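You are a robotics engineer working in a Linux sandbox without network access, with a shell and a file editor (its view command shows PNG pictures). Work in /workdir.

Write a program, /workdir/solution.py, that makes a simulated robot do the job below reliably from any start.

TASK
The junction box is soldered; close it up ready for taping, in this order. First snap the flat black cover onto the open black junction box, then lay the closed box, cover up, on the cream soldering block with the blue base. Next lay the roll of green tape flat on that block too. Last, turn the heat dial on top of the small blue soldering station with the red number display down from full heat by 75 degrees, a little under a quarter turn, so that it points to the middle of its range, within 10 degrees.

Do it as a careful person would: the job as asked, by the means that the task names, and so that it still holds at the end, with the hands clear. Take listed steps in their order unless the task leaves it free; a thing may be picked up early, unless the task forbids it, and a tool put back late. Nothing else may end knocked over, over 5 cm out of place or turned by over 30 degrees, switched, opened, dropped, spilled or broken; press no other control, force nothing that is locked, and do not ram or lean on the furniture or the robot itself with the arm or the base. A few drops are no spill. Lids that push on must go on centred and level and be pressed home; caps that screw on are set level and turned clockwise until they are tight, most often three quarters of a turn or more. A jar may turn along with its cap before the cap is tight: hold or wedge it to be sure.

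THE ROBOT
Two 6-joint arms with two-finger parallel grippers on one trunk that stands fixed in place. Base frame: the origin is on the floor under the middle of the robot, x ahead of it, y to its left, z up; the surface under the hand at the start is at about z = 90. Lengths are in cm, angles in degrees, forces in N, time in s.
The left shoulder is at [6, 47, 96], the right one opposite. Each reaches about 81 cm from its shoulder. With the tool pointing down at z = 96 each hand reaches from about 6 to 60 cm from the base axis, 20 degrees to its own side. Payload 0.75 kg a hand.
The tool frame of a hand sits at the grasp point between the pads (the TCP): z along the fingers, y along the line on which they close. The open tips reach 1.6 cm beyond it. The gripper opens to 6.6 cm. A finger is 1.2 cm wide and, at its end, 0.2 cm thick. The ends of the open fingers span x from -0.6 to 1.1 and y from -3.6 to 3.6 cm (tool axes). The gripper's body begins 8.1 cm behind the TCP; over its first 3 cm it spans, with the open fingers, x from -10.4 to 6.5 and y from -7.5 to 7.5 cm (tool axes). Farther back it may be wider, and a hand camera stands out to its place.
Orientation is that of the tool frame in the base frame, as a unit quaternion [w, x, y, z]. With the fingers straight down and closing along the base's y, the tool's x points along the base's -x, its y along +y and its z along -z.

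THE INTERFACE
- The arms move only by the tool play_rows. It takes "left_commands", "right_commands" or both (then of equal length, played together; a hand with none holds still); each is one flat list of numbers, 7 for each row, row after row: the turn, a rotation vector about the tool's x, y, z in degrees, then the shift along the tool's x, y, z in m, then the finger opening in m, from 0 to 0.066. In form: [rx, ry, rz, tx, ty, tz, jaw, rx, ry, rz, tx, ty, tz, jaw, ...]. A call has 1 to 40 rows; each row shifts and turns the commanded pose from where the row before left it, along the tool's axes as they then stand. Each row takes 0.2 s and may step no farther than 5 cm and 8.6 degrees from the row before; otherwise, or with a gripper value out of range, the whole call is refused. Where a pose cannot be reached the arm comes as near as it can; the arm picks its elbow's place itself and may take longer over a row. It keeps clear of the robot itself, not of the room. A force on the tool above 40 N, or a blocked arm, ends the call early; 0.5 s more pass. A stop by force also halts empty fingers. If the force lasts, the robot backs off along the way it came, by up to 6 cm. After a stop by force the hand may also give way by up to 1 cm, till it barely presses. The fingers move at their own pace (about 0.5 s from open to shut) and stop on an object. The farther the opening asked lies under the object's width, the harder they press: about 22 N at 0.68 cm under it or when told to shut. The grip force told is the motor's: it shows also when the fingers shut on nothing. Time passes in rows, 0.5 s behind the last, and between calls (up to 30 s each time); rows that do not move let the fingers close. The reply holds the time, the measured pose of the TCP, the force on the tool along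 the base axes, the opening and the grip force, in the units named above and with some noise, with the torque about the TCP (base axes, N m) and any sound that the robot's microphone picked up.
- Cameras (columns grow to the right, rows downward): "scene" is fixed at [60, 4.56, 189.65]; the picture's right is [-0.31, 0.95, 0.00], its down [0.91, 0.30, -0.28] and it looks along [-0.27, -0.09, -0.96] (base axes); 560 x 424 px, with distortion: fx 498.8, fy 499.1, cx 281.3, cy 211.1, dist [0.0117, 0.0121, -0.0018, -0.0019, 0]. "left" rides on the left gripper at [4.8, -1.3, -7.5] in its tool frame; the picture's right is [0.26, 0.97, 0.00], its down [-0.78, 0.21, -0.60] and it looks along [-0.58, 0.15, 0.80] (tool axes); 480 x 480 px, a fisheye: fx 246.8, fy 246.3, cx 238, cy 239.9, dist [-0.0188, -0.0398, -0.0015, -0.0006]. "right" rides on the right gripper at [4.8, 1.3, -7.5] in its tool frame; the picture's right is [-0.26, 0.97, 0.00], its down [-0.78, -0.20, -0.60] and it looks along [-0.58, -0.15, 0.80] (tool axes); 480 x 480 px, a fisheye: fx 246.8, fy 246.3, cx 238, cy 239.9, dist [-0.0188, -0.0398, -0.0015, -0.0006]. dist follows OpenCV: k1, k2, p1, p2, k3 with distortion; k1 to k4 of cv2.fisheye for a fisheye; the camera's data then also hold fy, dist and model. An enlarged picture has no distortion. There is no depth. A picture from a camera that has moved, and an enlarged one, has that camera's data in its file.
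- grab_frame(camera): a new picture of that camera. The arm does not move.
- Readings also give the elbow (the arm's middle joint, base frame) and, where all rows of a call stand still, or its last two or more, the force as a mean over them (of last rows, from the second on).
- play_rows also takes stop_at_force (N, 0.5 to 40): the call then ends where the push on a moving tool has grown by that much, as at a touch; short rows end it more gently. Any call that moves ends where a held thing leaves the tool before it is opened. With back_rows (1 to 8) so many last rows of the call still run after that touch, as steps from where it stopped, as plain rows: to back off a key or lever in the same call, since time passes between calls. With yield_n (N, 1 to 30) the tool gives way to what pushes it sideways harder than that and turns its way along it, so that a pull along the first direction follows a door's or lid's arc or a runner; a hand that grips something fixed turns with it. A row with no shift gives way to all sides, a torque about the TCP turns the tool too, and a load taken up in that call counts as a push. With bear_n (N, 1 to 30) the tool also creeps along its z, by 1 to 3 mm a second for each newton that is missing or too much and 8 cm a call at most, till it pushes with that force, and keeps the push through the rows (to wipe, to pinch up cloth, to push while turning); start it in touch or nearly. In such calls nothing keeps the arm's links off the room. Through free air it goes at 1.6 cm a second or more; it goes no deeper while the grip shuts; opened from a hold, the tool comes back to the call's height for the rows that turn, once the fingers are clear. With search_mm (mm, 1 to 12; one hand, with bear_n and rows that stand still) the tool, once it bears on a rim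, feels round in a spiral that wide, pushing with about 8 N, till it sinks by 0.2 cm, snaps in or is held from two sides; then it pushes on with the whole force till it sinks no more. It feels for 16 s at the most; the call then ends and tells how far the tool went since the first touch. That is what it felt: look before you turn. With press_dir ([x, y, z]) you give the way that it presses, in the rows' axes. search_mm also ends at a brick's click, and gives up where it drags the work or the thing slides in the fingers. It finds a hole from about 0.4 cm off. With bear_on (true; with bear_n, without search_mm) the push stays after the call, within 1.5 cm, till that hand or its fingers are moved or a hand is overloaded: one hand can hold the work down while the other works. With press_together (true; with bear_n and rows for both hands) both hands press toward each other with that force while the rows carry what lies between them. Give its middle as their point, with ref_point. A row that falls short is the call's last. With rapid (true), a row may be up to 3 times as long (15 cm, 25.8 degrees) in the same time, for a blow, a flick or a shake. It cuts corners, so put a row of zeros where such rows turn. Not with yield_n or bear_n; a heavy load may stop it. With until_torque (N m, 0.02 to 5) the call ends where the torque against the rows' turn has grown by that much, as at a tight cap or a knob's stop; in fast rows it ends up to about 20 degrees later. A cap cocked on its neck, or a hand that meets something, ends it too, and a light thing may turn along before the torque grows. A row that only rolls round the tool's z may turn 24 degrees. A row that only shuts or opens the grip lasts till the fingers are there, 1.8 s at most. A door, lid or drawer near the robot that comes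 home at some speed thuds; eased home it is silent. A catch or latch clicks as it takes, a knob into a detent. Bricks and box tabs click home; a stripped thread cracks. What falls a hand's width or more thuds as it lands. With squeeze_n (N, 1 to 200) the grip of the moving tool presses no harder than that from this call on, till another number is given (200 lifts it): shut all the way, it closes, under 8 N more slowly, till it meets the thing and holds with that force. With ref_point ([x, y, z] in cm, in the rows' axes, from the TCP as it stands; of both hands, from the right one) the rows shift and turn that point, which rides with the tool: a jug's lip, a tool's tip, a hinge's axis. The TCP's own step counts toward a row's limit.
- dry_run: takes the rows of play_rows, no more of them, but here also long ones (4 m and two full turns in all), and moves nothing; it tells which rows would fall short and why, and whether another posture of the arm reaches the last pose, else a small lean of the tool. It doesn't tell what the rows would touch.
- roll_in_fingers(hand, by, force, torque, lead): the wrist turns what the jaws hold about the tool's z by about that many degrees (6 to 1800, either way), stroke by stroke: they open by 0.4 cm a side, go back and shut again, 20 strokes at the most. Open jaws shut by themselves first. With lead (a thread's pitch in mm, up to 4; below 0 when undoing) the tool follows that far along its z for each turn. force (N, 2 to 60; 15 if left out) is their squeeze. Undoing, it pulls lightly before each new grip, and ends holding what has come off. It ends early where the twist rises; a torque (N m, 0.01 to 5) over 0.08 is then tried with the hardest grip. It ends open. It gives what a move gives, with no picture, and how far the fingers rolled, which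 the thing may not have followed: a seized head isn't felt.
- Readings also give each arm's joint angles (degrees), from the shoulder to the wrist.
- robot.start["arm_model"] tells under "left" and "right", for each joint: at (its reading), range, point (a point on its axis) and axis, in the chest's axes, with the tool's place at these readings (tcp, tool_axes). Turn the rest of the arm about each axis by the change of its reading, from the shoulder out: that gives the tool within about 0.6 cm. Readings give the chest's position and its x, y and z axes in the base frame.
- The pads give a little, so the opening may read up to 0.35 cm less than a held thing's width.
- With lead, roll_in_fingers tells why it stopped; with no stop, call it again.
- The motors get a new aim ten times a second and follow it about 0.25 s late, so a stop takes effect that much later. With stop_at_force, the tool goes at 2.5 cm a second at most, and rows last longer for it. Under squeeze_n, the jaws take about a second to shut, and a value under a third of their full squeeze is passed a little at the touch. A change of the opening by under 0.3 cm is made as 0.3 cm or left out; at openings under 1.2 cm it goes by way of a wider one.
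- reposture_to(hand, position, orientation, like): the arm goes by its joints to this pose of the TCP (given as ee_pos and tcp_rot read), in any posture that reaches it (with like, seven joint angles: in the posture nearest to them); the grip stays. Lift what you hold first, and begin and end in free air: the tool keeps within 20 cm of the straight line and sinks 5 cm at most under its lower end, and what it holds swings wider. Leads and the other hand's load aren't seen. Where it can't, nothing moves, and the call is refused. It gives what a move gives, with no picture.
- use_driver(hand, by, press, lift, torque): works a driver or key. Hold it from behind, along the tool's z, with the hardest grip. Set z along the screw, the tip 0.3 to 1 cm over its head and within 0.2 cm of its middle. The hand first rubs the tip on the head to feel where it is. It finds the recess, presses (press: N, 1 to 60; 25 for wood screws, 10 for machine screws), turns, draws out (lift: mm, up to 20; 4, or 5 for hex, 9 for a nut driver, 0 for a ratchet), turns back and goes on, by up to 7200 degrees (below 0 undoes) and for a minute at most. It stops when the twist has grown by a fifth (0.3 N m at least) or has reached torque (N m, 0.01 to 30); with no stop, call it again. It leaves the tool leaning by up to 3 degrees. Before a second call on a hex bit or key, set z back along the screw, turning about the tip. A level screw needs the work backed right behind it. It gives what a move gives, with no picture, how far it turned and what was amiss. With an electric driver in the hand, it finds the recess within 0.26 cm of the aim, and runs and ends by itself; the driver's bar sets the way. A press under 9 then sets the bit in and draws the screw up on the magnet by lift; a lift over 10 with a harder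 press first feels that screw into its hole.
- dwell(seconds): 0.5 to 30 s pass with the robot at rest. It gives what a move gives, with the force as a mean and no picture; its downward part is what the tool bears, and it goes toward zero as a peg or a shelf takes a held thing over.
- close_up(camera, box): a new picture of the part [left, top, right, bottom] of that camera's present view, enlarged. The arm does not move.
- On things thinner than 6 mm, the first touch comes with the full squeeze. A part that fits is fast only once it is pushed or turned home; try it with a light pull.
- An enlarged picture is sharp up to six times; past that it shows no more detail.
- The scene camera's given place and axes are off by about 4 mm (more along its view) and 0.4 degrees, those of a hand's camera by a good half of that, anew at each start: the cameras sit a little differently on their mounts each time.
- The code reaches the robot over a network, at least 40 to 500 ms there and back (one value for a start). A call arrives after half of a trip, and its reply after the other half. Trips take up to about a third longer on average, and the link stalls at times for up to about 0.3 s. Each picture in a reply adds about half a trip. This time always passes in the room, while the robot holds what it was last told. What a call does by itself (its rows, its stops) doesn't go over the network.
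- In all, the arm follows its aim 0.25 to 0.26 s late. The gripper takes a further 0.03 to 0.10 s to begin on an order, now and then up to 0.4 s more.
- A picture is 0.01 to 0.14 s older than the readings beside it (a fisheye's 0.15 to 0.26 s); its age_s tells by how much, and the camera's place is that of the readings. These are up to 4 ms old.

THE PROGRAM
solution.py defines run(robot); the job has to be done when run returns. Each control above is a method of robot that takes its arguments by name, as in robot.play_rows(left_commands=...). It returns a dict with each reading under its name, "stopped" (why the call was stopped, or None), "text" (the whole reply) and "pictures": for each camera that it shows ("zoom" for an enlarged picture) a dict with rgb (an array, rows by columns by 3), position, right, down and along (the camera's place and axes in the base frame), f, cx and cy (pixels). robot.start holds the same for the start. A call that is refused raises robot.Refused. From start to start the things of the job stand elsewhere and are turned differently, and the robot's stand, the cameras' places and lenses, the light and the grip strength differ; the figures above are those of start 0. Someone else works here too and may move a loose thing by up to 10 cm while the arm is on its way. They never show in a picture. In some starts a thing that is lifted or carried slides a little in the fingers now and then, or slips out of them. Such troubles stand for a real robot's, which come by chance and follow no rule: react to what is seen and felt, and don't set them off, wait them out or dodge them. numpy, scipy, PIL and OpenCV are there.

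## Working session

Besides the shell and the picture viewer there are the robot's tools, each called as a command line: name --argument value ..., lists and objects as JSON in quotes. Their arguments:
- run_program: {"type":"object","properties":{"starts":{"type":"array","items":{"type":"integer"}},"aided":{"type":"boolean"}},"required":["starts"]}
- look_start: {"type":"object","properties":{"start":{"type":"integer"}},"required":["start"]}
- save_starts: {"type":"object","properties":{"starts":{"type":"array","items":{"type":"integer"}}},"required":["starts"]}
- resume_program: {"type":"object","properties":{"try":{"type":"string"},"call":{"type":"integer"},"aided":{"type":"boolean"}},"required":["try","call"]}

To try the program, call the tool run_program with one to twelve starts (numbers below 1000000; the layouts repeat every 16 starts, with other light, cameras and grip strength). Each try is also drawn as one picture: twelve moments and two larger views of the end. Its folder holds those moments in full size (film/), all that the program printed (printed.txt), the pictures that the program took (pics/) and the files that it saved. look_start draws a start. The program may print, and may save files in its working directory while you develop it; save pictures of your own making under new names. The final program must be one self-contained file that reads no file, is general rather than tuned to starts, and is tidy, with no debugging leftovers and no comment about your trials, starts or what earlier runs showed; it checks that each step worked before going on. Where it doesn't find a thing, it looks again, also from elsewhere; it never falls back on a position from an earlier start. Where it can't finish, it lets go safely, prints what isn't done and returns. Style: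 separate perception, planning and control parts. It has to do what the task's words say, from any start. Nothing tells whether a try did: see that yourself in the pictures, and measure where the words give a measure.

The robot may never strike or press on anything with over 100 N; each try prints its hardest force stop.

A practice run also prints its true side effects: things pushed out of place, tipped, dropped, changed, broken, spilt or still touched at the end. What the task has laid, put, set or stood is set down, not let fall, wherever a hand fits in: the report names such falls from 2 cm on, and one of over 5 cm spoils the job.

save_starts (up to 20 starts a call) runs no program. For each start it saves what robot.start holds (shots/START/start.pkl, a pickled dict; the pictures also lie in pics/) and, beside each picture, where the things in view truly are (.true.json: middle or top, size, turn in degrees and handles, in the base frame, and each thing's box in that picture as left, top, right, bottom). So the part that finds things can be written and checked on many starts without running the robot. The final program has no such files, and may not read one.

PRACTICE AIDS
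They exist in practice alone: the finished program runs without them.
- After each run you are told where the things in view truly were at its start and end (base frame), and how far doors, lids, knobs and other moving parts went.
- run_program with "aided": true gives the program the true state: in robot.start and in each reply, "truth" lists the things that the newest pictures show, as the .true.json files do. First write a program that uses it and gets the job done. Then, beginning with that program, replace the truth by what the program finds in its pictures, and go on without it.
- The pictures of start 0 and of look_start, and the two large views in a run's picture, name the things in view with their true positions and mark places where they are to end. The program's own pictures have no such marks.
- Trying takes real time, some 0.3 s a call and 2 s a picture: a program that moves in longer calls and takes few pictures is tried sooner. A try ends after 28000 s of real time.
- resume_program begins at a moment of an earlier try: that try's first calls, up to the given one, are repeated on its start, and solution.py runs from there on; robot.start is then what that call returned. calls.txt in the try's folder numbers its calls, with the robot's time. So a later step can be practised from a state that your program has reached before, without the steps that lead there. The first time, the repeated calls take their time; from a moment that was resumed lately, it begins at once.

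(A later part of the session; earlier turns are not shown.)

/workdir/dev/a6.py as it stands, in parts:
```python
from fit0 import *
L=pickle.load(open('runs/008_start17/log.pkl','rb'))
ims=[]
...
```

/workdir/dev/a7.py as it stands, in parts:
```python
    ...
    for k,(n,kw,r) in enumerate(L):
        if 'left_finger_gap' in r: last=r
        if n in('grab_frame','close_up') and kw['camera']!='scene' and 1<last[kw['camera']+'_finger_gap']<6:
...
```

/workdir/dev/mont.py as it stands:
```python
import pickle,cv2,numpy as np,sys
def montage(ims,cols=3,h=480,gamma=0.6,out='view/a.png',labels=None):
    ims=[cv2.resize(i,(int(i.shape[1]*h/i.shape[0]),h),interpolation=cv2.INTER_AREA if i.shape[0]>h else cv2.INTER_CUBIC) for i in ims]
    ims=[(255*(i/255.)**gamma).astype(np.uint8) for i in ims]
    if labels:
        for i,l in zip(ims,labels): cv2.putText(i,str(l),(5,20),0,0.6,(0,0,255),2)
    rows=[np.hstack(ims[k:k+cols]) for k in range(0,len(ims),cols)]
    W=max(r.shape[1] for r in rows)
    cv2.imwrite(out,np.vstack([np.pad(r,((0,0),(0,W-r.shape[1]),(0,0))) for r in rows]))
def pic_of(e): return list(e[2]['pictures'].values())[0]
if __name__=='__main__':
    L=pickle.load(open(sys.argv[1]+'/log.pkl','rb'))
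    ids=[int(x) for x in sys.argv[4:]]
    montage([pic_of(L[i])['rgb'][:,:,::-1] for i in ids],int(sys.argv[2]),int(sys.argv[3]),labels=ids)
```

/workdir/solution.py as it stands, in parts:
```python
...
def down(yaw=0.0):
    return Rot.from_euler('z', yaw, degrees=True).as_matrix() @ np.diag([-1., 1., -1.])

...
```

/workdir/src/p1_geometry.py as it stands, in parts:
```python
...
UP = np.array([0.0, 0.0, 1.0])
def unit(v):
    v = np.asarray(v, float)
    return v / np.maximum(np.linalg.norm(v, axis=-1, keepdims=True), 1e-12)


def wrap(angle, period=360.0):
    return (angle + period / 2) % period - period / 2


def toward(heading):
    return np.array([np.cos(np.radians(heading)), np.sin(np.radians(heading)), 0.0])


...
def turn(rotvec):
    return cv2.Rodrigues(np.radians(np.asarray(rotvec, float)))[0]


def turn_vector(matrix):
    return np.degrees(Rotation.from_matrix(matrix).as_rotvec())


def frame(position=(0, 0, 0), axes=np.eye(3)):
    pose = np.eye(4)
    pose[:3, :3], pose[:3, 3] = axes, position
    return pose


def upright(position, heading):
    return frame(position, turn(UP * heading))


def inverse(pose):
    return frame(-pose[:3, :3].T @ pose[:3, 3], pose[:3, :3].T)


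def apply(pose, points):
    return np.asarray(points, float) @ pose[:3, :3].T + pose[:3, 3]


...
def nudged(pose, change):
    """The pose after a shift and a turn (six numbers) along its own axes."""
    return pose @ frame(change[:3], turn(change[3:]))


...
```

View /workdir/view/a.png

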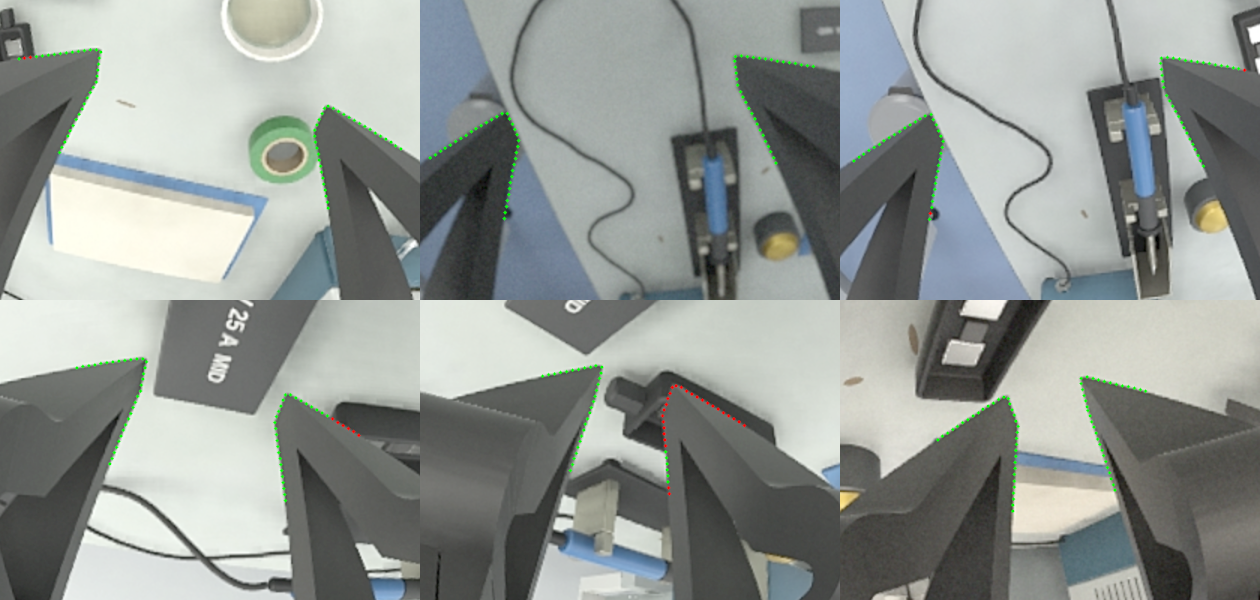

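```bash
cd /workdir; cat > src/p0_head.py <<'EOF'
"""Close a junction box, lay it and a roll of tape on a soldering block, and turn a heat dial down.

Perception fits shape models to the pictures and keeps one joint estimate of the things, the
cameras and the arms' reading errors. Planning picks grasps and places that are in reach and clear.
Control drives the soft arms. The job at the end strings these together and checks every step.
"""
from collections import namedtuple
from itertools import product

EOF
cat >> src/p1_geometry.py <<'EOF'
def blend(start, end, share):
    swing = turn(share * turn_vector(start[:3, :3].T @ end[:3, :3]))
    return frame(start[:3, 3] + share * (end[:3, 3] - start[:3, 3]), start[:3, :3] @ swing)


def difference(start, end):
    """The shift and turn (six numbers, along the axes of start) that lead from start to end."""
    step = inverse(start) @ end
    return np.r_[step[:3, 3], turn_vector(step[:3, :3])]


def proper(axes):
    return Rotation.from_matrix(np.array(axes).T).as_matrix()


class Chain:
    """The kinematics of one arm, as its motors read it."""

    MOVING = [0, 1, 3, 4, 5, 6]

    def __init__(self, start, side):
        model = start["arm_model"][side]
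        chest = frame(start["chest position"], proper(start["chest axes"]))
        self.rest = np.array(model["at"])[self.MOVING]
        self.limits = np.array(model["range"])[self.MOVING]
        self.points = apply(chest, model["point"])[self.MOVING]
        self.axes = unit(np.array(model["axis"])[self.MOVING]) @ chest[:3, :3].T
        self.tool = chest @ frame(model["tcp"], proper(model["tool_axes"]))
        self.shoulder = self.points[1]
        stations = [self.shoulder, self.points[2], self.points[4], self.tool[:3, 3]]
        self.upper, self.fore, self.hand = np.linalg.norm(np.diff(stations, axis=0), axis=1)

    def links(self, joints):
        """The tool's pose, and a point on each joint's axis with that axis."""
        motion, points, axes = np.eye(4), [], []
        for point, axis, angle in zip(self.points, self.axes, joints - self.rest):
            points.append(apply(motion, point))
            axes.append(motion[:3, :3] @ axis)
            swing = turn(axis * angle)
            motion = motion @ frame(point - swing @ point, swing)
        return motion @ self.tool, np.array(points), np.array(axes)

    def forward(self, joints):
        return self.links(joints)[0]

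    def solve(self, pose, near):
        """The joint angles nearest to the given ones that put the tool at the pose, or close to it."""
        joints = np.array(near, float)
        for _ in range(40):
            tool, points, axes = self.links(joints)
            error = np.r_[pose[:3, 3] - tool[:3, 3],
                          self.hand * np.radians(turn_vector(pose[:3, :3] @ tool[:3, :3].T))]
            if np.abs(error).max() < 1e-4:
                break
            rates = np.hstack([np.cross(axes, tool[:3, 3] - points), self.hand * axes])
            step = np.degrees(np.linalg.solve(rates @ rates.T + 0.01 * np.eye(6), rates @ error))
            joints += step * min(1.0, 10 / np.abs(step).max())
        return joints

    def torques(self, joints, force):
        """The joint torques (N m) with which the tool exerts the force."""
        tool, points, axes = self.links(joints)
        return np.cross(axes, tool[:3, 3] - points) @ force / 100

    def weight_torques(self, joints):
        """Roughly, the torques (N m) of the arm's own weight about its joints."""
        tool, points, axes = self.links(joints)
        centres = [0.3 * points[1] + 0.7 * points[2], points[2:4].mean(0), points[3:5].mean(0),
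                   apply(tool, (0, 0, -15)), apply(tool, (-1.5, 0, -9))]
        torques = np.zeros(6)
        for link, (weight, centre) in enumerate(zip((8, 3.5, 4, 2, 6), centres), 2):
            torques[:link] -= weight * np.cross(axes[:link], centre - points[:link])[:, 2] / 100
        return torques

    def bends(self, pose):
        """How far the elbow and the wrist are from straight with the tool at the pose."""
        span = pose[:3, 3] - self.hand * pose[:3, 2] - self.shoulder
        length = np.linalg.norm(span)
        if length >= self.upper + self.fore:
            return 0.0, 0.0
        along = (length ** 2 + self.upper ** 2 - self.fore ** 2) / (2 * length)
        rise = np.sqrt(max(self.upper ** 2 - along ** 2, 0))
        upper = along * unit(span) + rise * unit(UP - span * span[2] / length ** 2)
        fore = unit(span - upper)
        return tuple(np.degrees(np.arccos(np.clip([unit(upper) @ fore, fore @ pose[:3, 2]], -1, 1))))


EOF
cat > src/p2_shapes.py <<'EOF'
# ======================================================================================
# Shapes. Each is a list of convex parts in the thing's own frame, z = 0 at its foot.
# ======================================================================================

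BENCH = 90.0
SIDES = ("left", "right")

# colour: the contrast that marks the part's outline, or None for a part that only hides others.
Part = namedtuple("Part", "corners bevel colour")


def slab(length, width, low, high, colour, bevel=0.0, corner=0.0, middle=0.0):
    corner = max(corner, bevel)
    ring = [np.array([middle + sx * (length / 2 - corner), sy * (width / 2 - corner), 0])
            + (corner - bevel) * toward(90 * quarter + angle)
            for quarter, (sx, sy) in enumerate([(1, 1), (-1, 1), (-1, -1), (1, -1)])
            for angle in ((0, 45, 90) if corner > bevel else (45,))]
    return Part(np.array([p + UP * z for p in ring for z in (low + bevel, high - bevel)]), bevel, colour)


def drum(radius, low, high, colour, sides=36, pose=np.eye(4)):
    corners = [radius * toward(360 * k / sides) + UP * z for k in range(sides) for z in (low, high)]
    return Part(apply(pose, corners), 0.0, colour)


def finger_shape(gap):
    """Both fingers in the tool's frame, each from sections given as z, x range and y range."""
    pieces = [("dark", (1.57, (-0.12, 0.84), (0.0, 0.18)), (-1.4, (-1.22, 1.42), (0.31, 1.55))),
              (None, (-1.2, (-1.2, 1.45), (0.25, 1.55)), (-6.5, (-3.0, 2.0), (0.6, 3.2))),
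              (None, (-4.0, (-1.0, 2.8), (0.7, 3.0)), (-8.0, (-2.0, 2.8), (0.7, 3.0)))]
    return [Part(np.array([(x, sign * (gap / 2 + y), z) for z, xs, ys in sections for x in xs for y in ys]),
                 0.0, colour) for sign in (1, -1) for colour, *sections in pieces]


BOX_SIZE = (7.0, 3.6, 1.65)
COVER_SIZE = (7.3, 3.9, 0.7)
COVER_PLUG = 0.4
TAPE_RADIUS, TAPE_BORE, TAPE_HEIGHT = 3.1, 1.75, 1.9
BLOCK_SIZE = (20.6, 12.5, 2.0)
COVER_SEAT = frame((0, 0, BOX_SIZE[2] - COVER_PLUG))

BOX = [slab(*BOX_SIZE[:2], 0, 1.6, "dark", bevel=0.19, corner=0.42),
       drum(0.67, 3.2, 4.94, "dark", sides=12, pose=frame((0, 0, 0.76), turn((0, 90, 0))))]
COVER = [slab(*COVER_SIZE[:2], COVER_PLUG, COVER_SIZE[2], "dark", bevel=0.1),
         slab(6.4, 3.0, 0, COVER_PLUG, None)]
TAPE = [drum(TAPE_RADIUS, 0, TAPE_HEIGHT, "green")]
BLOCK = [slab(23, 15, 0, 0.42, "blue", bevel=0.2), slab(*BLOCK_SIZE[:2], 0.4, BLOCK_SIZE[2], None)]
SHAPES = {"box": BOX, "cover": COVER, "tape": TAPE, "block": BLOCK}


EOF
cat > src/p3_view.py <<'EOF'
# ======================================================================================
# Perception: pictures
# ======================================================================================


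def ramp(values, zero, one):
    return np.clip((values - zero) / (one - zero), 0, 1).astype(np.float32)


class View:
    """One picture, with its camera model and its colours taken against those of the bench."""

    def __init__(self, camera, picture, white=None):
        self.camera = camera
        self.focal = np.array([picture["f"], picture.get("fy", picture["f"])])
        self.centre = np.array([picture["cx"], picture["cy"]])
        self.distortion = picture.get("dist")
        self.fisheye = picture.get("model") == "fisheye"
        self.pose = frame(picture["position"], proper([picture[k] for k in ("right", "down", "along")]))
        self.size = np.array(picture["rgb"].shape[1::-1])
        levels = np.log(cv2.GaussianBlur(picture["rgb"].astype(np.float32), (0, 0), 0.7) + 25)
        self.white = self._bench_colour(levels) if white is None else white
        red, green, blue = np.moveaxis(levels - self.white, -1, 0)
        light = (red + green + blue) / 3
        self.contrast = {"light": light, "dark": -light, "blue": blue - red, "cream": 3 * (red - blue),
                         "green": 2 * (green - np.maximum(red, blue)), "red": red - np.maximum(green, blue)}

    @staticmethod
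    def _bench_colour(levels):
        """The commonest of the brighter, nearly grey colours."""
        colours = levels[::4, ::4].reshape(-1, 3)
        grey = colours[np.ptp(colours, axis=1) <= max(0.25, np.percentile(np.ptp(colours, axis=1), 30))]
        light = grey.mean(1)
        return np.median(grey[light > np.percentile(light, 90) - 0.3], axis=0)

    def pixels(self, points):
        """Where points, given in the camera's frame, lie in the picture."""
        x, y, z = np.moveaxis(points, -1, 0)
        if self.fisheye:
            radius = np.hypot(x, y) + 1e-9
            angle = np.minimum(np.arctan2(radius, z), 1.35)
            scale = angle * np.polyval([*self.distortion[::-1], 1], angle ** 2) / radius
            x, y = x * scale, y * scale
        else:
            x, y = x / np.maximum(z, 1e-3), y / np.maximum(z, 1e-3)
            if self.distortion is not None:
                k1, k2, p1, p2, k3 = self.distortion
                r2 = x * x + y * y
                scale = np.polyval([k3, k2, k1, 1], r2)
                x, y = (x * scale + 2 * p1 * x * y + p2 * (r2 + 2 * x * x),
                        y * scale + 2 * p2 * x * y + p1 * (r2 + 2 * y * y))
        return np.stack([x, y], -1) * self.focal + self.centre

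    def holds(self, pixels, margin=0):
        inside = ((pixels >= margin) & (pixels <= self.size - 1 - margin)).all(-1)
        if self.fisheye:
            inside &= np.linalg.norm(pixels - self.centre, axis=-1) < 0.97 * self.focal[0] - margin
        return inside

    def sample(self, colour, pixels):
        pixels = np.array(pixels, np.float32, ndmin=3)
        return cv2.remap(self.contrast[colour], pixels, None, cv2.INTER_LINEAR, borderMode=cv2.BORDER_REPLICATE)

    def share(self, colour, pixels):
        """From 0 to 1, how clearly the pixels have that colour."""
        return ramp(self.sample(colour, pixels), *{"dark": (0.3, 0.5), "cream": (0.0, 0.2)}.get(colour, (0.15, 0.4)))

    def edges(self, colour, pixels, normals, reach):
        """Along each normal, the offset and the strength of the best step out of that colour."""
        steps = np.arange(-np.ceil(reach.max()) - 2, np.ceil(reach.max()) + 2.1, 0.5)
        line = pixels[:, None] + normals[:, None] * steps[:, None]
        beside = (normals[:, ::-1] * (1, -1))[:, None]
        profile = sum(self.sample(colour, line + k * beside) for k in (-1, 0, 1)) / 3
        fall, steps = profile[:, :-4] - profile[:, 4:], steps[2:-2]
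        best = 1 + np.argmax((fall * np.exp(-0.5 * (steps / (reach[:, None] + 1)) ** 4))[:, 1:-1], axis=1)
        before, peak, after = (fall[np.arange(len(best)), best + k] for k in (-1, 0, 1))
        between = 0.5 * (before - after) / np.minimum(before - 2 * peak + after, -1e-6)
        return steps[best] + 0.5 * np.clip(between, -1, 1), peak


def silhouette(corners, bevel, spacing):
    """Of a convex part in a camera's frame: points on its outline, their outward normals, and the
    planes through the camera that bound it. The spacing is an angle in radians."""
    rays = unit(corners)
    middle = unit(rays.mean(0))
    for _ in range(20):
        if (rays @ middle).min() > 0.1:
            break
        middle = unit(middle + 0.15 * rays[np.argmin(rays @ middle)])
    across = np.linalg.svd(middle[None])[2][1:]
    flat = rays @ across.T / np.maximum(rays @ middle, 0.02)[:, None]
    order = cv2.convexHull((1000 * flat).astype(np.float32), returnPoints=False).ravel()
    starts, ends = corners[order], corners[np.roll(order, -1)]
    planes = unit(np.cross(starts, ends))
    planes *= -np.sign((planes @ rays.mean(0)).sum())
    run = np.r_[0, np.cumsum(np.linalg.norm(unit(starts) - unit(ends), axis=1))]
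    marks = np.arange(spacing / 2, run[-1], spacing)
    edge = np.searchsorted(run, marks) - 1
    share = (marks - run[edge]) / np.diff(run)[edge]
    near, far = share * np.linalg.norm(starts[edge], axis=1), (1 - share) * np.linalg.norm(ends[edge], axis=1)
    points = starts[edge] + (near / (near + far))[:, None] * (ends - starts)[edge]
    return points + bevel * planes[edge], planes[edge], planes


EOF
cat > src/p4_belief.py <<'EOF'
# ======================================================================================
# Perception: one joint estimate of things, cameras and arms
# ======================================================================================

# parent: None for a thing that stands free, else the hand or the thing that it rides on.
Thing = namedtuple("Thing", "shape parent anchor")
Outline = namedtuple("Outline", "name colour points pixels normals")
Match = namedtuple("Match", "hits misses")


def lying(shift, swing):
    """The spread of a pose that is level and at a known height."""
    return np.array([shift, shift, 0.005, 0.02, 0.02, swing])


def loose(shift, swing):
    return np.array([shift] * 3 + [swing] * 3)


def confirms(match, share=0.75, least=15):
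    return match.hits >= max(least, share * (match.hits + match.misses))


class Belief:
    """A Gaussian over the things' poses, the cameras' mounts and the arms' joint errors."""

    BACKDROPS = ("block", "station")

    def __init__(self, start):
        self.mean, self.cov, self.slots, self.things = np.zeros(0), np.zeros((0, 0)), {}, {}
        self.chains = {side: Chain(start, side) for side in SIDES}
        self.mounts, self.joints, self.loads = {}, {}, {}
        self._reset("scene camera", [0.4, 0.4, 0.8, 0.4, 0.4, 0.4])
        for side, chain in self.chains.items():
            self.mounts[side] = inverse(chain.tool) @ View(side, start["pictures"][side]).pose
            self._reset(side + " camera", loose(0.25, 0.3))
            self._reset(side + " offsets", [1.5, 2.0, 2.0, 3.0, 3.0, 2.5])
            self._reset(side + " sag", [0.01, 0.15, 0.3, 0.6, 0.5, 0.01])
            self.set_posture(side, chain.rest, start[side + "_finger_gap"])

    def _reset(self, name, spread):
        if name not in self.slots:
            self.slots[name] = slice(len(self.mean), len(self.mean) + 6)
            self.mean, self.cov = np.pad(self.mean, (0, 6)), np.pad(self.cov, (0, 6))
        slot = self.slots[name]
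        self.mean[slot] = self.cov[slot] = self.cov[:, slot] = 0
        self.loosen(name, spread)

    def loosen(self, name, spread):
        self.cov[self.slots[name], self.slots[name]] += np.diag(np.square(spread))

    def put(self, name, pose, spread, parent=None):
        """Take it that the thing is at that pose in the base frame, and from now on rides on parent."""
        anchor = inverse(self.pose(parent)) @ pose if parent else pose
        self.things[name] = Thing(SHAPES[name], parent, anchor)
        self._reset(name, spread)

    def forget(self, name):
        self.things.pop(name, None)

    def set_posture(self, side, joints, gap):
        self.joints[side], self.loads[side] = joints, self.chains[side].weight_torques(joints)
        self.things[side + " fingers"] = Thing(finger_shape(gap), side, np.eye(4))
        self._reset(side + " fingers", loose(0.01, 0.05))
        self._reset(side, loose(0.03, 0.1))

    def pose(self, name, state=None):
        """The pose of a thing, or the true pose of a hand's tool, in the base frame."""
        state = self.mean if state is None else state
        if name in SIDES:
            base = self.chains[name].forward(self.joints[name] + self._joint_error(name, self.loads[name], state))
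        else:
            _, parent, base = self.things[name]
            base = self.pose(parent, state) @ base if parent else base
        return nudged(base, state[self.slots[name]])

    def _joint_error(self, side, load, state):
        return state[self.slots[side + " offsets"]] + state[self.slots[side + " sag"]] * load

    def joints_for(self, side, pose, near):
        """The joint readings at which the tool truly is at the pose."""
        chain = self.chains[side]
        true = chain.solve(pose, near)
        rough = true - self._joint_error(side, chain.weight_torques(true), self.mean)
        return true - self._joint_error(side, chain.weight_torques(rough), self.mean)

    def camera_pose(self, view, state=None):
        state = self.mean if state is None else state
        given = self.pose(view.camera, state) @ self.mounts[view.camera] if view.camera in SIDES else view.pose
        return nudged(given, state[self.slots[view.camera + " camera"]])

    def observe(self, view, target=None, spread=None):
        """Refine the estimate with a picture, and tell how well each thing's outline matched.

        Things that do not match are left out of the update. With a target, which may have moved by
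        the spread, the picture is used only if it confirms that thing."""
        saved = self.cov.copy()
        if spread is not None:
            self.loosen(target, spread)
        mean, cov, matches = self._fit(view, list(self.things))
        sound = [name for name, match in matches.items() if match.misses <= max(0.6 * match.hits, 2)]
        if sound and len(sound) < len(matches):
            mean, cov, better = self._fit(view, sound)
            matches.update(better)
        if sound and (target is None or confirms(matches[target])):
            self.mean, self.cov = mean, cov
        else:
            self.cov = saved
        return matches

    def _fit(self, view, names):
        """Seek edges near the predicted outlines and solve for the state, in ever narrower bands."""
        root = np.linalg.cholesky(self.cov + 1e-10 * np.eye(len(self.mean)))
        change = self._rough_camera(view, names, root)
        matches = {name: Match(0, 0) for name in names}
        for band in (18, 12, 8, 5, 3, 2, 2):
            state = self.mean + root @ change
            outlines = self._outlines(view, names, state)
            if not outlines:
                return self.mean, self.cov, matches
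            owners = np.array([o.name for o in outlines for _ in o.points])
            slopes, scales = self._slopes(view, outlines, state)
            slopes = slopes @ root
            noise = np.hypot(0.25, 0.015 * scales)
            reach = np.minimum(3 * np.linalg.norm(slopes, axis=1), band) + 2 * noise
            ends = np.cumsum([len(o.points) for o in outlines])
            offsets, strengths = np.hstack([view.edges(o.colour, o.pixels, o.normals, part)
                                            for o, part in zip(outlines, np.split(reach, ends))])
            crowding = np.maximum((owners[:, None] == owners).sum(1) / 20, 1)
            slack = np.maximum(1.5 * noise, reach / 4)
            wanted = offsets + slopes @ change
            for widening in (4, 2, 1, 1, 1):
                misfit = (wanted - slopes @ change) / (widening * slack)
                weights = ramp(strengths, 0.05, 0.2) / (1 + misfit ** 2) ** 2 / (crowding * noise ** 2)
                information = np.eye(len(change)) + slopes.T @ (weights[:, None] * slopes)
                change = np.linalg.solve(information, slopes.T @ (weights * wanted))
        hit = (np.abs(wanted - slopes @ change) < 0.5 + 3 * noise) & (strengths > 0.08)
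        blank = np.hstack([np.minimum(*(view.share(o.colour, o.pixels + k * o.normals) for k in (-3, 4)))
                           for o in outlines])[0] > 0.5
        for name in names:
            matches[name] = Match(int(hit[owners == name].sum()), int((~hit & ~blank)[owners == name].sum()))
        self.last_fit = (outlines, hit, blank, change @ change)  # DEV
        return self.mean + root @ change, root @ np.linalg.solve(information, root.T), matches

    def _outlines(self, view, names, state):
        """The stretches of the named things' outlines that nothing known hides."""
        seen_from = inverse(self.camera_pose(view, state))
        parts = []
        for name, thing in self.things.items():
            pose = seen_from @ self.pose(name, state)
            for part in thing.shape:
                corners = apply(pose, part.corners)
                if unit(corners.mean(0))[2] > 0.1:
                    margin = 3 / view.focal[0] + (part.bevel + 0.05) / np.linalg.norm(corners.mean(0))
                    parts.append((name, part, pose, margin, *silhouette(corners, part.bevel, 5 / view.focal[0])))
        outlines = []
        for name, part, pose, _, points, normals, _ in parts:
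            if name not in names or not part.colour:
                continue
            pixels = view.pixels(points)
            free = view.holds(pixels, 4)
            for owner, other, _, margin, _, _, planes in parts:
                if other is not part and (owner == name or owner not in self.BACKDROPS):
                    free &= (unit(points) @ planes.T).max(1) > margin
            if free.any():
                outward = unit(view.pixels(points + 0.01 * normals) - pixels)
                outlines.append(Outline(name, part.colour, apply(inverse(pose), points[free]), pixels[free],
                                        outward[free]))
        return outlines

    def _rates(self, function, names, state):
        """The derivative of a function of the state, which depends only on what the names stand for."""
        slots = set()
        for name in names:
            while name:
                slots |= {key for key in self.slots if key == name or key.startswith(name + " ")}
                name = self.things[name].parent if name in self.things else None
        value = function(state)
        rates = np.zeros((len(value), len(state)))
        for index in (i for key in slots for i in range(len(state))[self.slots[key]]):
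            moved = state.copy()
            moved[index] += 1e-4
            rates[:, index] = (function(moved) - value) / 1e-4
        return rates

    def _slopes(self, view, outlines, state):
        """How the outline points move along their normals with the state, and their pixels per cm."""
        names = {o.name for o in outlines}
        normals = np.vstack([o.normals for o in outlines])

        def in_camera(state):
            seen_from = inverse(self.camera_pose(view, state))
            poses = {name: seen_from @ self.pose(name, state) for name in names}
            return np.vstack([apply(poses[o.name], o.points) for o in outlines])

        slopes = self._rates(lambda s: (view.pixels(in_camera(s)) * normals).sum(1), names | {view.camera}, state)
        return slopes, view.focal[0] / np.linalg.norm(in_camera(state), axis=1)

    def _rough_camera(self, view, names, root):
        """For a hand camera whose pose is still uncertain: the change of state, in units of the spread,
        that best lays the things' outlines over their colours."""
        camera = self.camera_pose(view)
        rates = self._rates(lambda s: difference(camera, self.camera_pose(view, s)), [view.camera], self.mean) @ root
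        prior = rates @ rates.T
        outlines = self._outlines(view, [n for n in names if not self.things[n].parent], self.mean)
        if view.camera not in SIDES or np.trace(prior[3:, 3:]) < 3 or not outlines:
            return np.zeros(len(root))
        random, best, spread = np.random.default_rng(0), np.zeros(6), prior
        for count, depth in ((4000, 7), (1500, 5), (1000, 4), (1000, 3)):
            guesses = random.multivariate_normal(best, spread, count)
            swings = Rotation.from_rotvec(guesses[:, 3:], degrees=True).as_matrix()
            scores = -0.1 * (guesses * np.linalg.solve(prior, guesses.T).T).sum(1)
            for o in outlines:
                points = apply(inverse(camera) @ self.pose(o.name), o.points)
                pixels = view.pixels((points - guesses[:, None, :3]) @ swings)
                inner, outer = (view.share(o.colour, pixels + k * depth * o.normals) for k in (-0.7, 1))
                scores += ((inner - outer) * view.holds(pixels, depth)).sum(1)
            good = guesses[np.argsort(-scores)[:25]]
            best, spread = good[0], 0.7 * np.cov(good.T) + 0.002 * prior
        return rates.T @ np.linalg.solve(prior, best)


EOF
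cat > src/p5_top.py <<'EOF'
# ======================================================================================
# Perception: finding things on the bench
# ======================================================================================


def oblong(length, width, middle=0.0):
    return lambda x, y: (np.abs(x - middle) <= length / 2) & (np.abs(y) <= width / 2)


def ring(inner, outer):
    return lambda x, y: (np.hypot(x, y) >= inner) & (np.hypot(x, y) <= outer)


def without(region, *holes):
    return lambda x, y: region(x, y) & ~np.any([hole(x, y) for hole in holes], axis=0)


def terminals(x, y):
    return oblong(1.1, 1.2, 1.4)(np.abs(x), y)


GLAND = oblong(0.9, 0.9, 4.35)
SURROUND = without(oblong(9.4, 6.0), oblong(8.2, 4.8))

# How each thing looks from above: the period of its heading, then weight, colour, height and region.
PATTERNS = {
    "tape": (1, [(1.0, "green", 1.9, ring(2.2, 2.9)), (-0.7, "green", 1.0, ring(4.0, 4.6)),
                 (-0.5, "green", 1.9, ring(0, 1.4))]),
    "block": (180, [(0.4, "cream", 2.0, oblong(19.5, 11.5)), (-0.6, "blue", 2.0, oblong(20, 12)),
                    (0.7, "blue", 0.4, without(oblong(22.7, 14.7), oblong(21.6, 13.5)))]),
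    "box": (360, [(0.7, "dark", 1.2, without(oblong(6.7, 3.3), oblong(5.2, 2.2))), (0.3, "dark", 0.8, GLAND),
                  (-0.5, "dark", 0.4, terminals), (-0.8, "dark", 0.8, without(SURROUND, oblong(3, 2.4, 4.3)))]),
    "cover": (180, [(0.6, "dark", 0.7, without(oblong(7.0, 3.6), oblong(4.6, 0.9))),
                    (0.4, "dark", 0.7, without(terminals, oblong(5, 0.8))), (-0.8, "dark", 0.7, SURROUND)]),
}


class TopView:
    """A picture laid out over the bench as if seen from straight above."""

    CELL = 0.2
    LOW, HIGH = np.array([16.0, -44.0]), np.array([90.0, 52.0])

    def __init__(self, view, camera_pose):
        self.view, self.seen_from, self.layers = view, inverse(camera_pose), {}
        self.x, self.y = np.meshgrid(*(np.arange(a, b, self.CELL) for a, b in zip(self.LOW, self.HIGH)),
                                     indexing="ij")

    def pixels(self, height):
        points = np.stack([self.x, self.y, np.full_like(self.x, BENCH + height)], -1)
        return self.view.pixels(apply(self.seen_from, points))

    def layer(self, colour, height):
        if (colour, height) not in self.layers:
            pixels = self.pixels(height)
            self.layers[colour, height] = np.where(self.view.holds(pixels), self.view.share(colour, pixels),
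                                                   np.float32(0.3))
        return self.layers[colour, height]

    def find(self, name, foot=0.0):
        """The pose at which the thing, with its foot that high over the bench, fits best, and how well."""
        period, regions = PATTERNS[name]
        span = np.arange(-70, 71) * self.CELL
        grid = np.stack([*np.meshgrid(span, span, indexing="ij"), np.zeros((len(span),) * 2)], -1)
        best = (None, -np.inf)
        for heading in range(0, period, 5):
            x, y, _ = np.moveaxis(grid @ turn(UP * heading), -1, 0)
            scores = 0
            for weight, colour, height, region in regions:
                mask = region(x, y)
                edge = min(min(axis.min(), len(span) - 1 - axis.max()) for axis in np.nonzero(mask))
                kernel = mask[edge:len(span) - edge, edge:len(span) - edge] * (weight / mask.sum())
                scores = scores + cv2.filter2D(self.layer(colour, foot + height), -1, kernel)
            cell = np.unravel_index(np.argmax(scores), scores.shape)
            if scores[cell] > best[1]:
                best = upright((self.x[cell], self.y[cell], BENCH + foot), heading), float(scores[cell])
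        return best


EOF
cat > dev/build.sh <<'EOF'
#!/bin/bash
# usage: build.sh [extra dev file ...]
cd /workdir; cat src/p*.py > dev/lib.py; cat dev/lib.py "$@" > solution.py
EOF
chmod +x dev/build.sh; cat src/p*.py > dev/lib.py
cat > dev/util.py <<'EOF'
import sys,pickle,json,time; sys.path.insert(0,'/workdir/dev')
from lib import *
from mont import *
np.set_printoptions(precision=2,suppress=True,linewidth=200)
NAMES=dict(box='middle junction box', cover='middle junction box lid', tape='insulating tape', block='soldering block')
def true_poses(truth):
    T = {t['name']: t for t in truth if 'centre' in t}; out = {}
    for k, n in NAMES.items():
        if n in T:
            t = T[n]; out[k] = upright(np.array([*t['centre'][:2], t['foot_top_z'][0]]) - (0.75*toward(t['yaw']) if k == 'box' else 0), t['yaw'])
    if 'soldering heat dial' in T: out['station']=upright([*T['soldering heat dial']['centre'][:2],90],0)
    return out
def shot(i):
    st=pickle.load(open(f'/workdir/shots/{i}/start.pkl','rb'))
    return st,true_poses(sum([json.load(open(f'/workdir/shots/{i}/pics/000_{c}.true.json'))['things'] for c in ('scene','left','right')],[]))
EOF
cat > dev/t1.py <<'EOF'
from util import *
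for i in range(20):
    st,tp=shot(i); v=View('scene',st['pictures']['scene']); top=TopView(v,v.pose); out=[]; t=time.time()
    for n in ('box','cover','tape','block'):
        p,s=top.find(n); d=difference(tp[n],p); out.append(f"{n} {s:.2f} d={np.linalg.norm(d[:2]):.1f} a={wrap(d[5],PATTERNS[n][0]):.0f}")
    print(i,' | '.join(out),round(time.time()-t,1))
L=pickle.load(open('runs/008_start17/log.pkl','rb')); L2=pickle.load(open('runs/004_start0/log.pkl','rb')); ims=[]
for pic,h in ((pic_of(L[12]),97.5),(pic_of(L[12]),99.5),(pic_of(L2[7]),97.5)):
    v=View('scene',pic); x,y=np.meshgrid(np.arange(81,61,-0.04),np.arange(-5,-25,-0.04),indexing='ij')
    px=v.pixels(apply(inverse(v.pose),np.stack([x,y,x*0+h],-1))).astype(np.float32)
    ims.append(cv2.remap(pic['rgb'][:,:,::-1].copy(),px,None,cv2.INTER_CUBIC)); print(v.pose[:3,3])
montage(ims,3,500)
EOF
python3 dev/t1.py
```

```text
Traceback (most recent call last):
  File "/workdir/dev/t1.py", line 5, in <module>
    p,s=top.find(n); d=difference(tp[n],p); out.append(f"{n} {s:.2f} d={np.linalg.norm(d[:2]):.1f} a={wrap(d[5],PATTERNS[n][0]):.0f}")
        ~~~~~~~~^^^
  File "/workdir/dev/lib.py", line 610, in find
    edge = min(min(axis.min(), len(span) - 1 - axis.max()) for axis in np.nonzero(mask))
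  File "/workdir/dev/lib.py", line 610, in <genexpr>
    edge = min(min(axis.min(), len(span) - 1 - axis.max()) for axis in np.nonzero(mask))
                   ~~~~~~~~^^
ValueError: zero-size array to reduction operation minimum which has no identity
```

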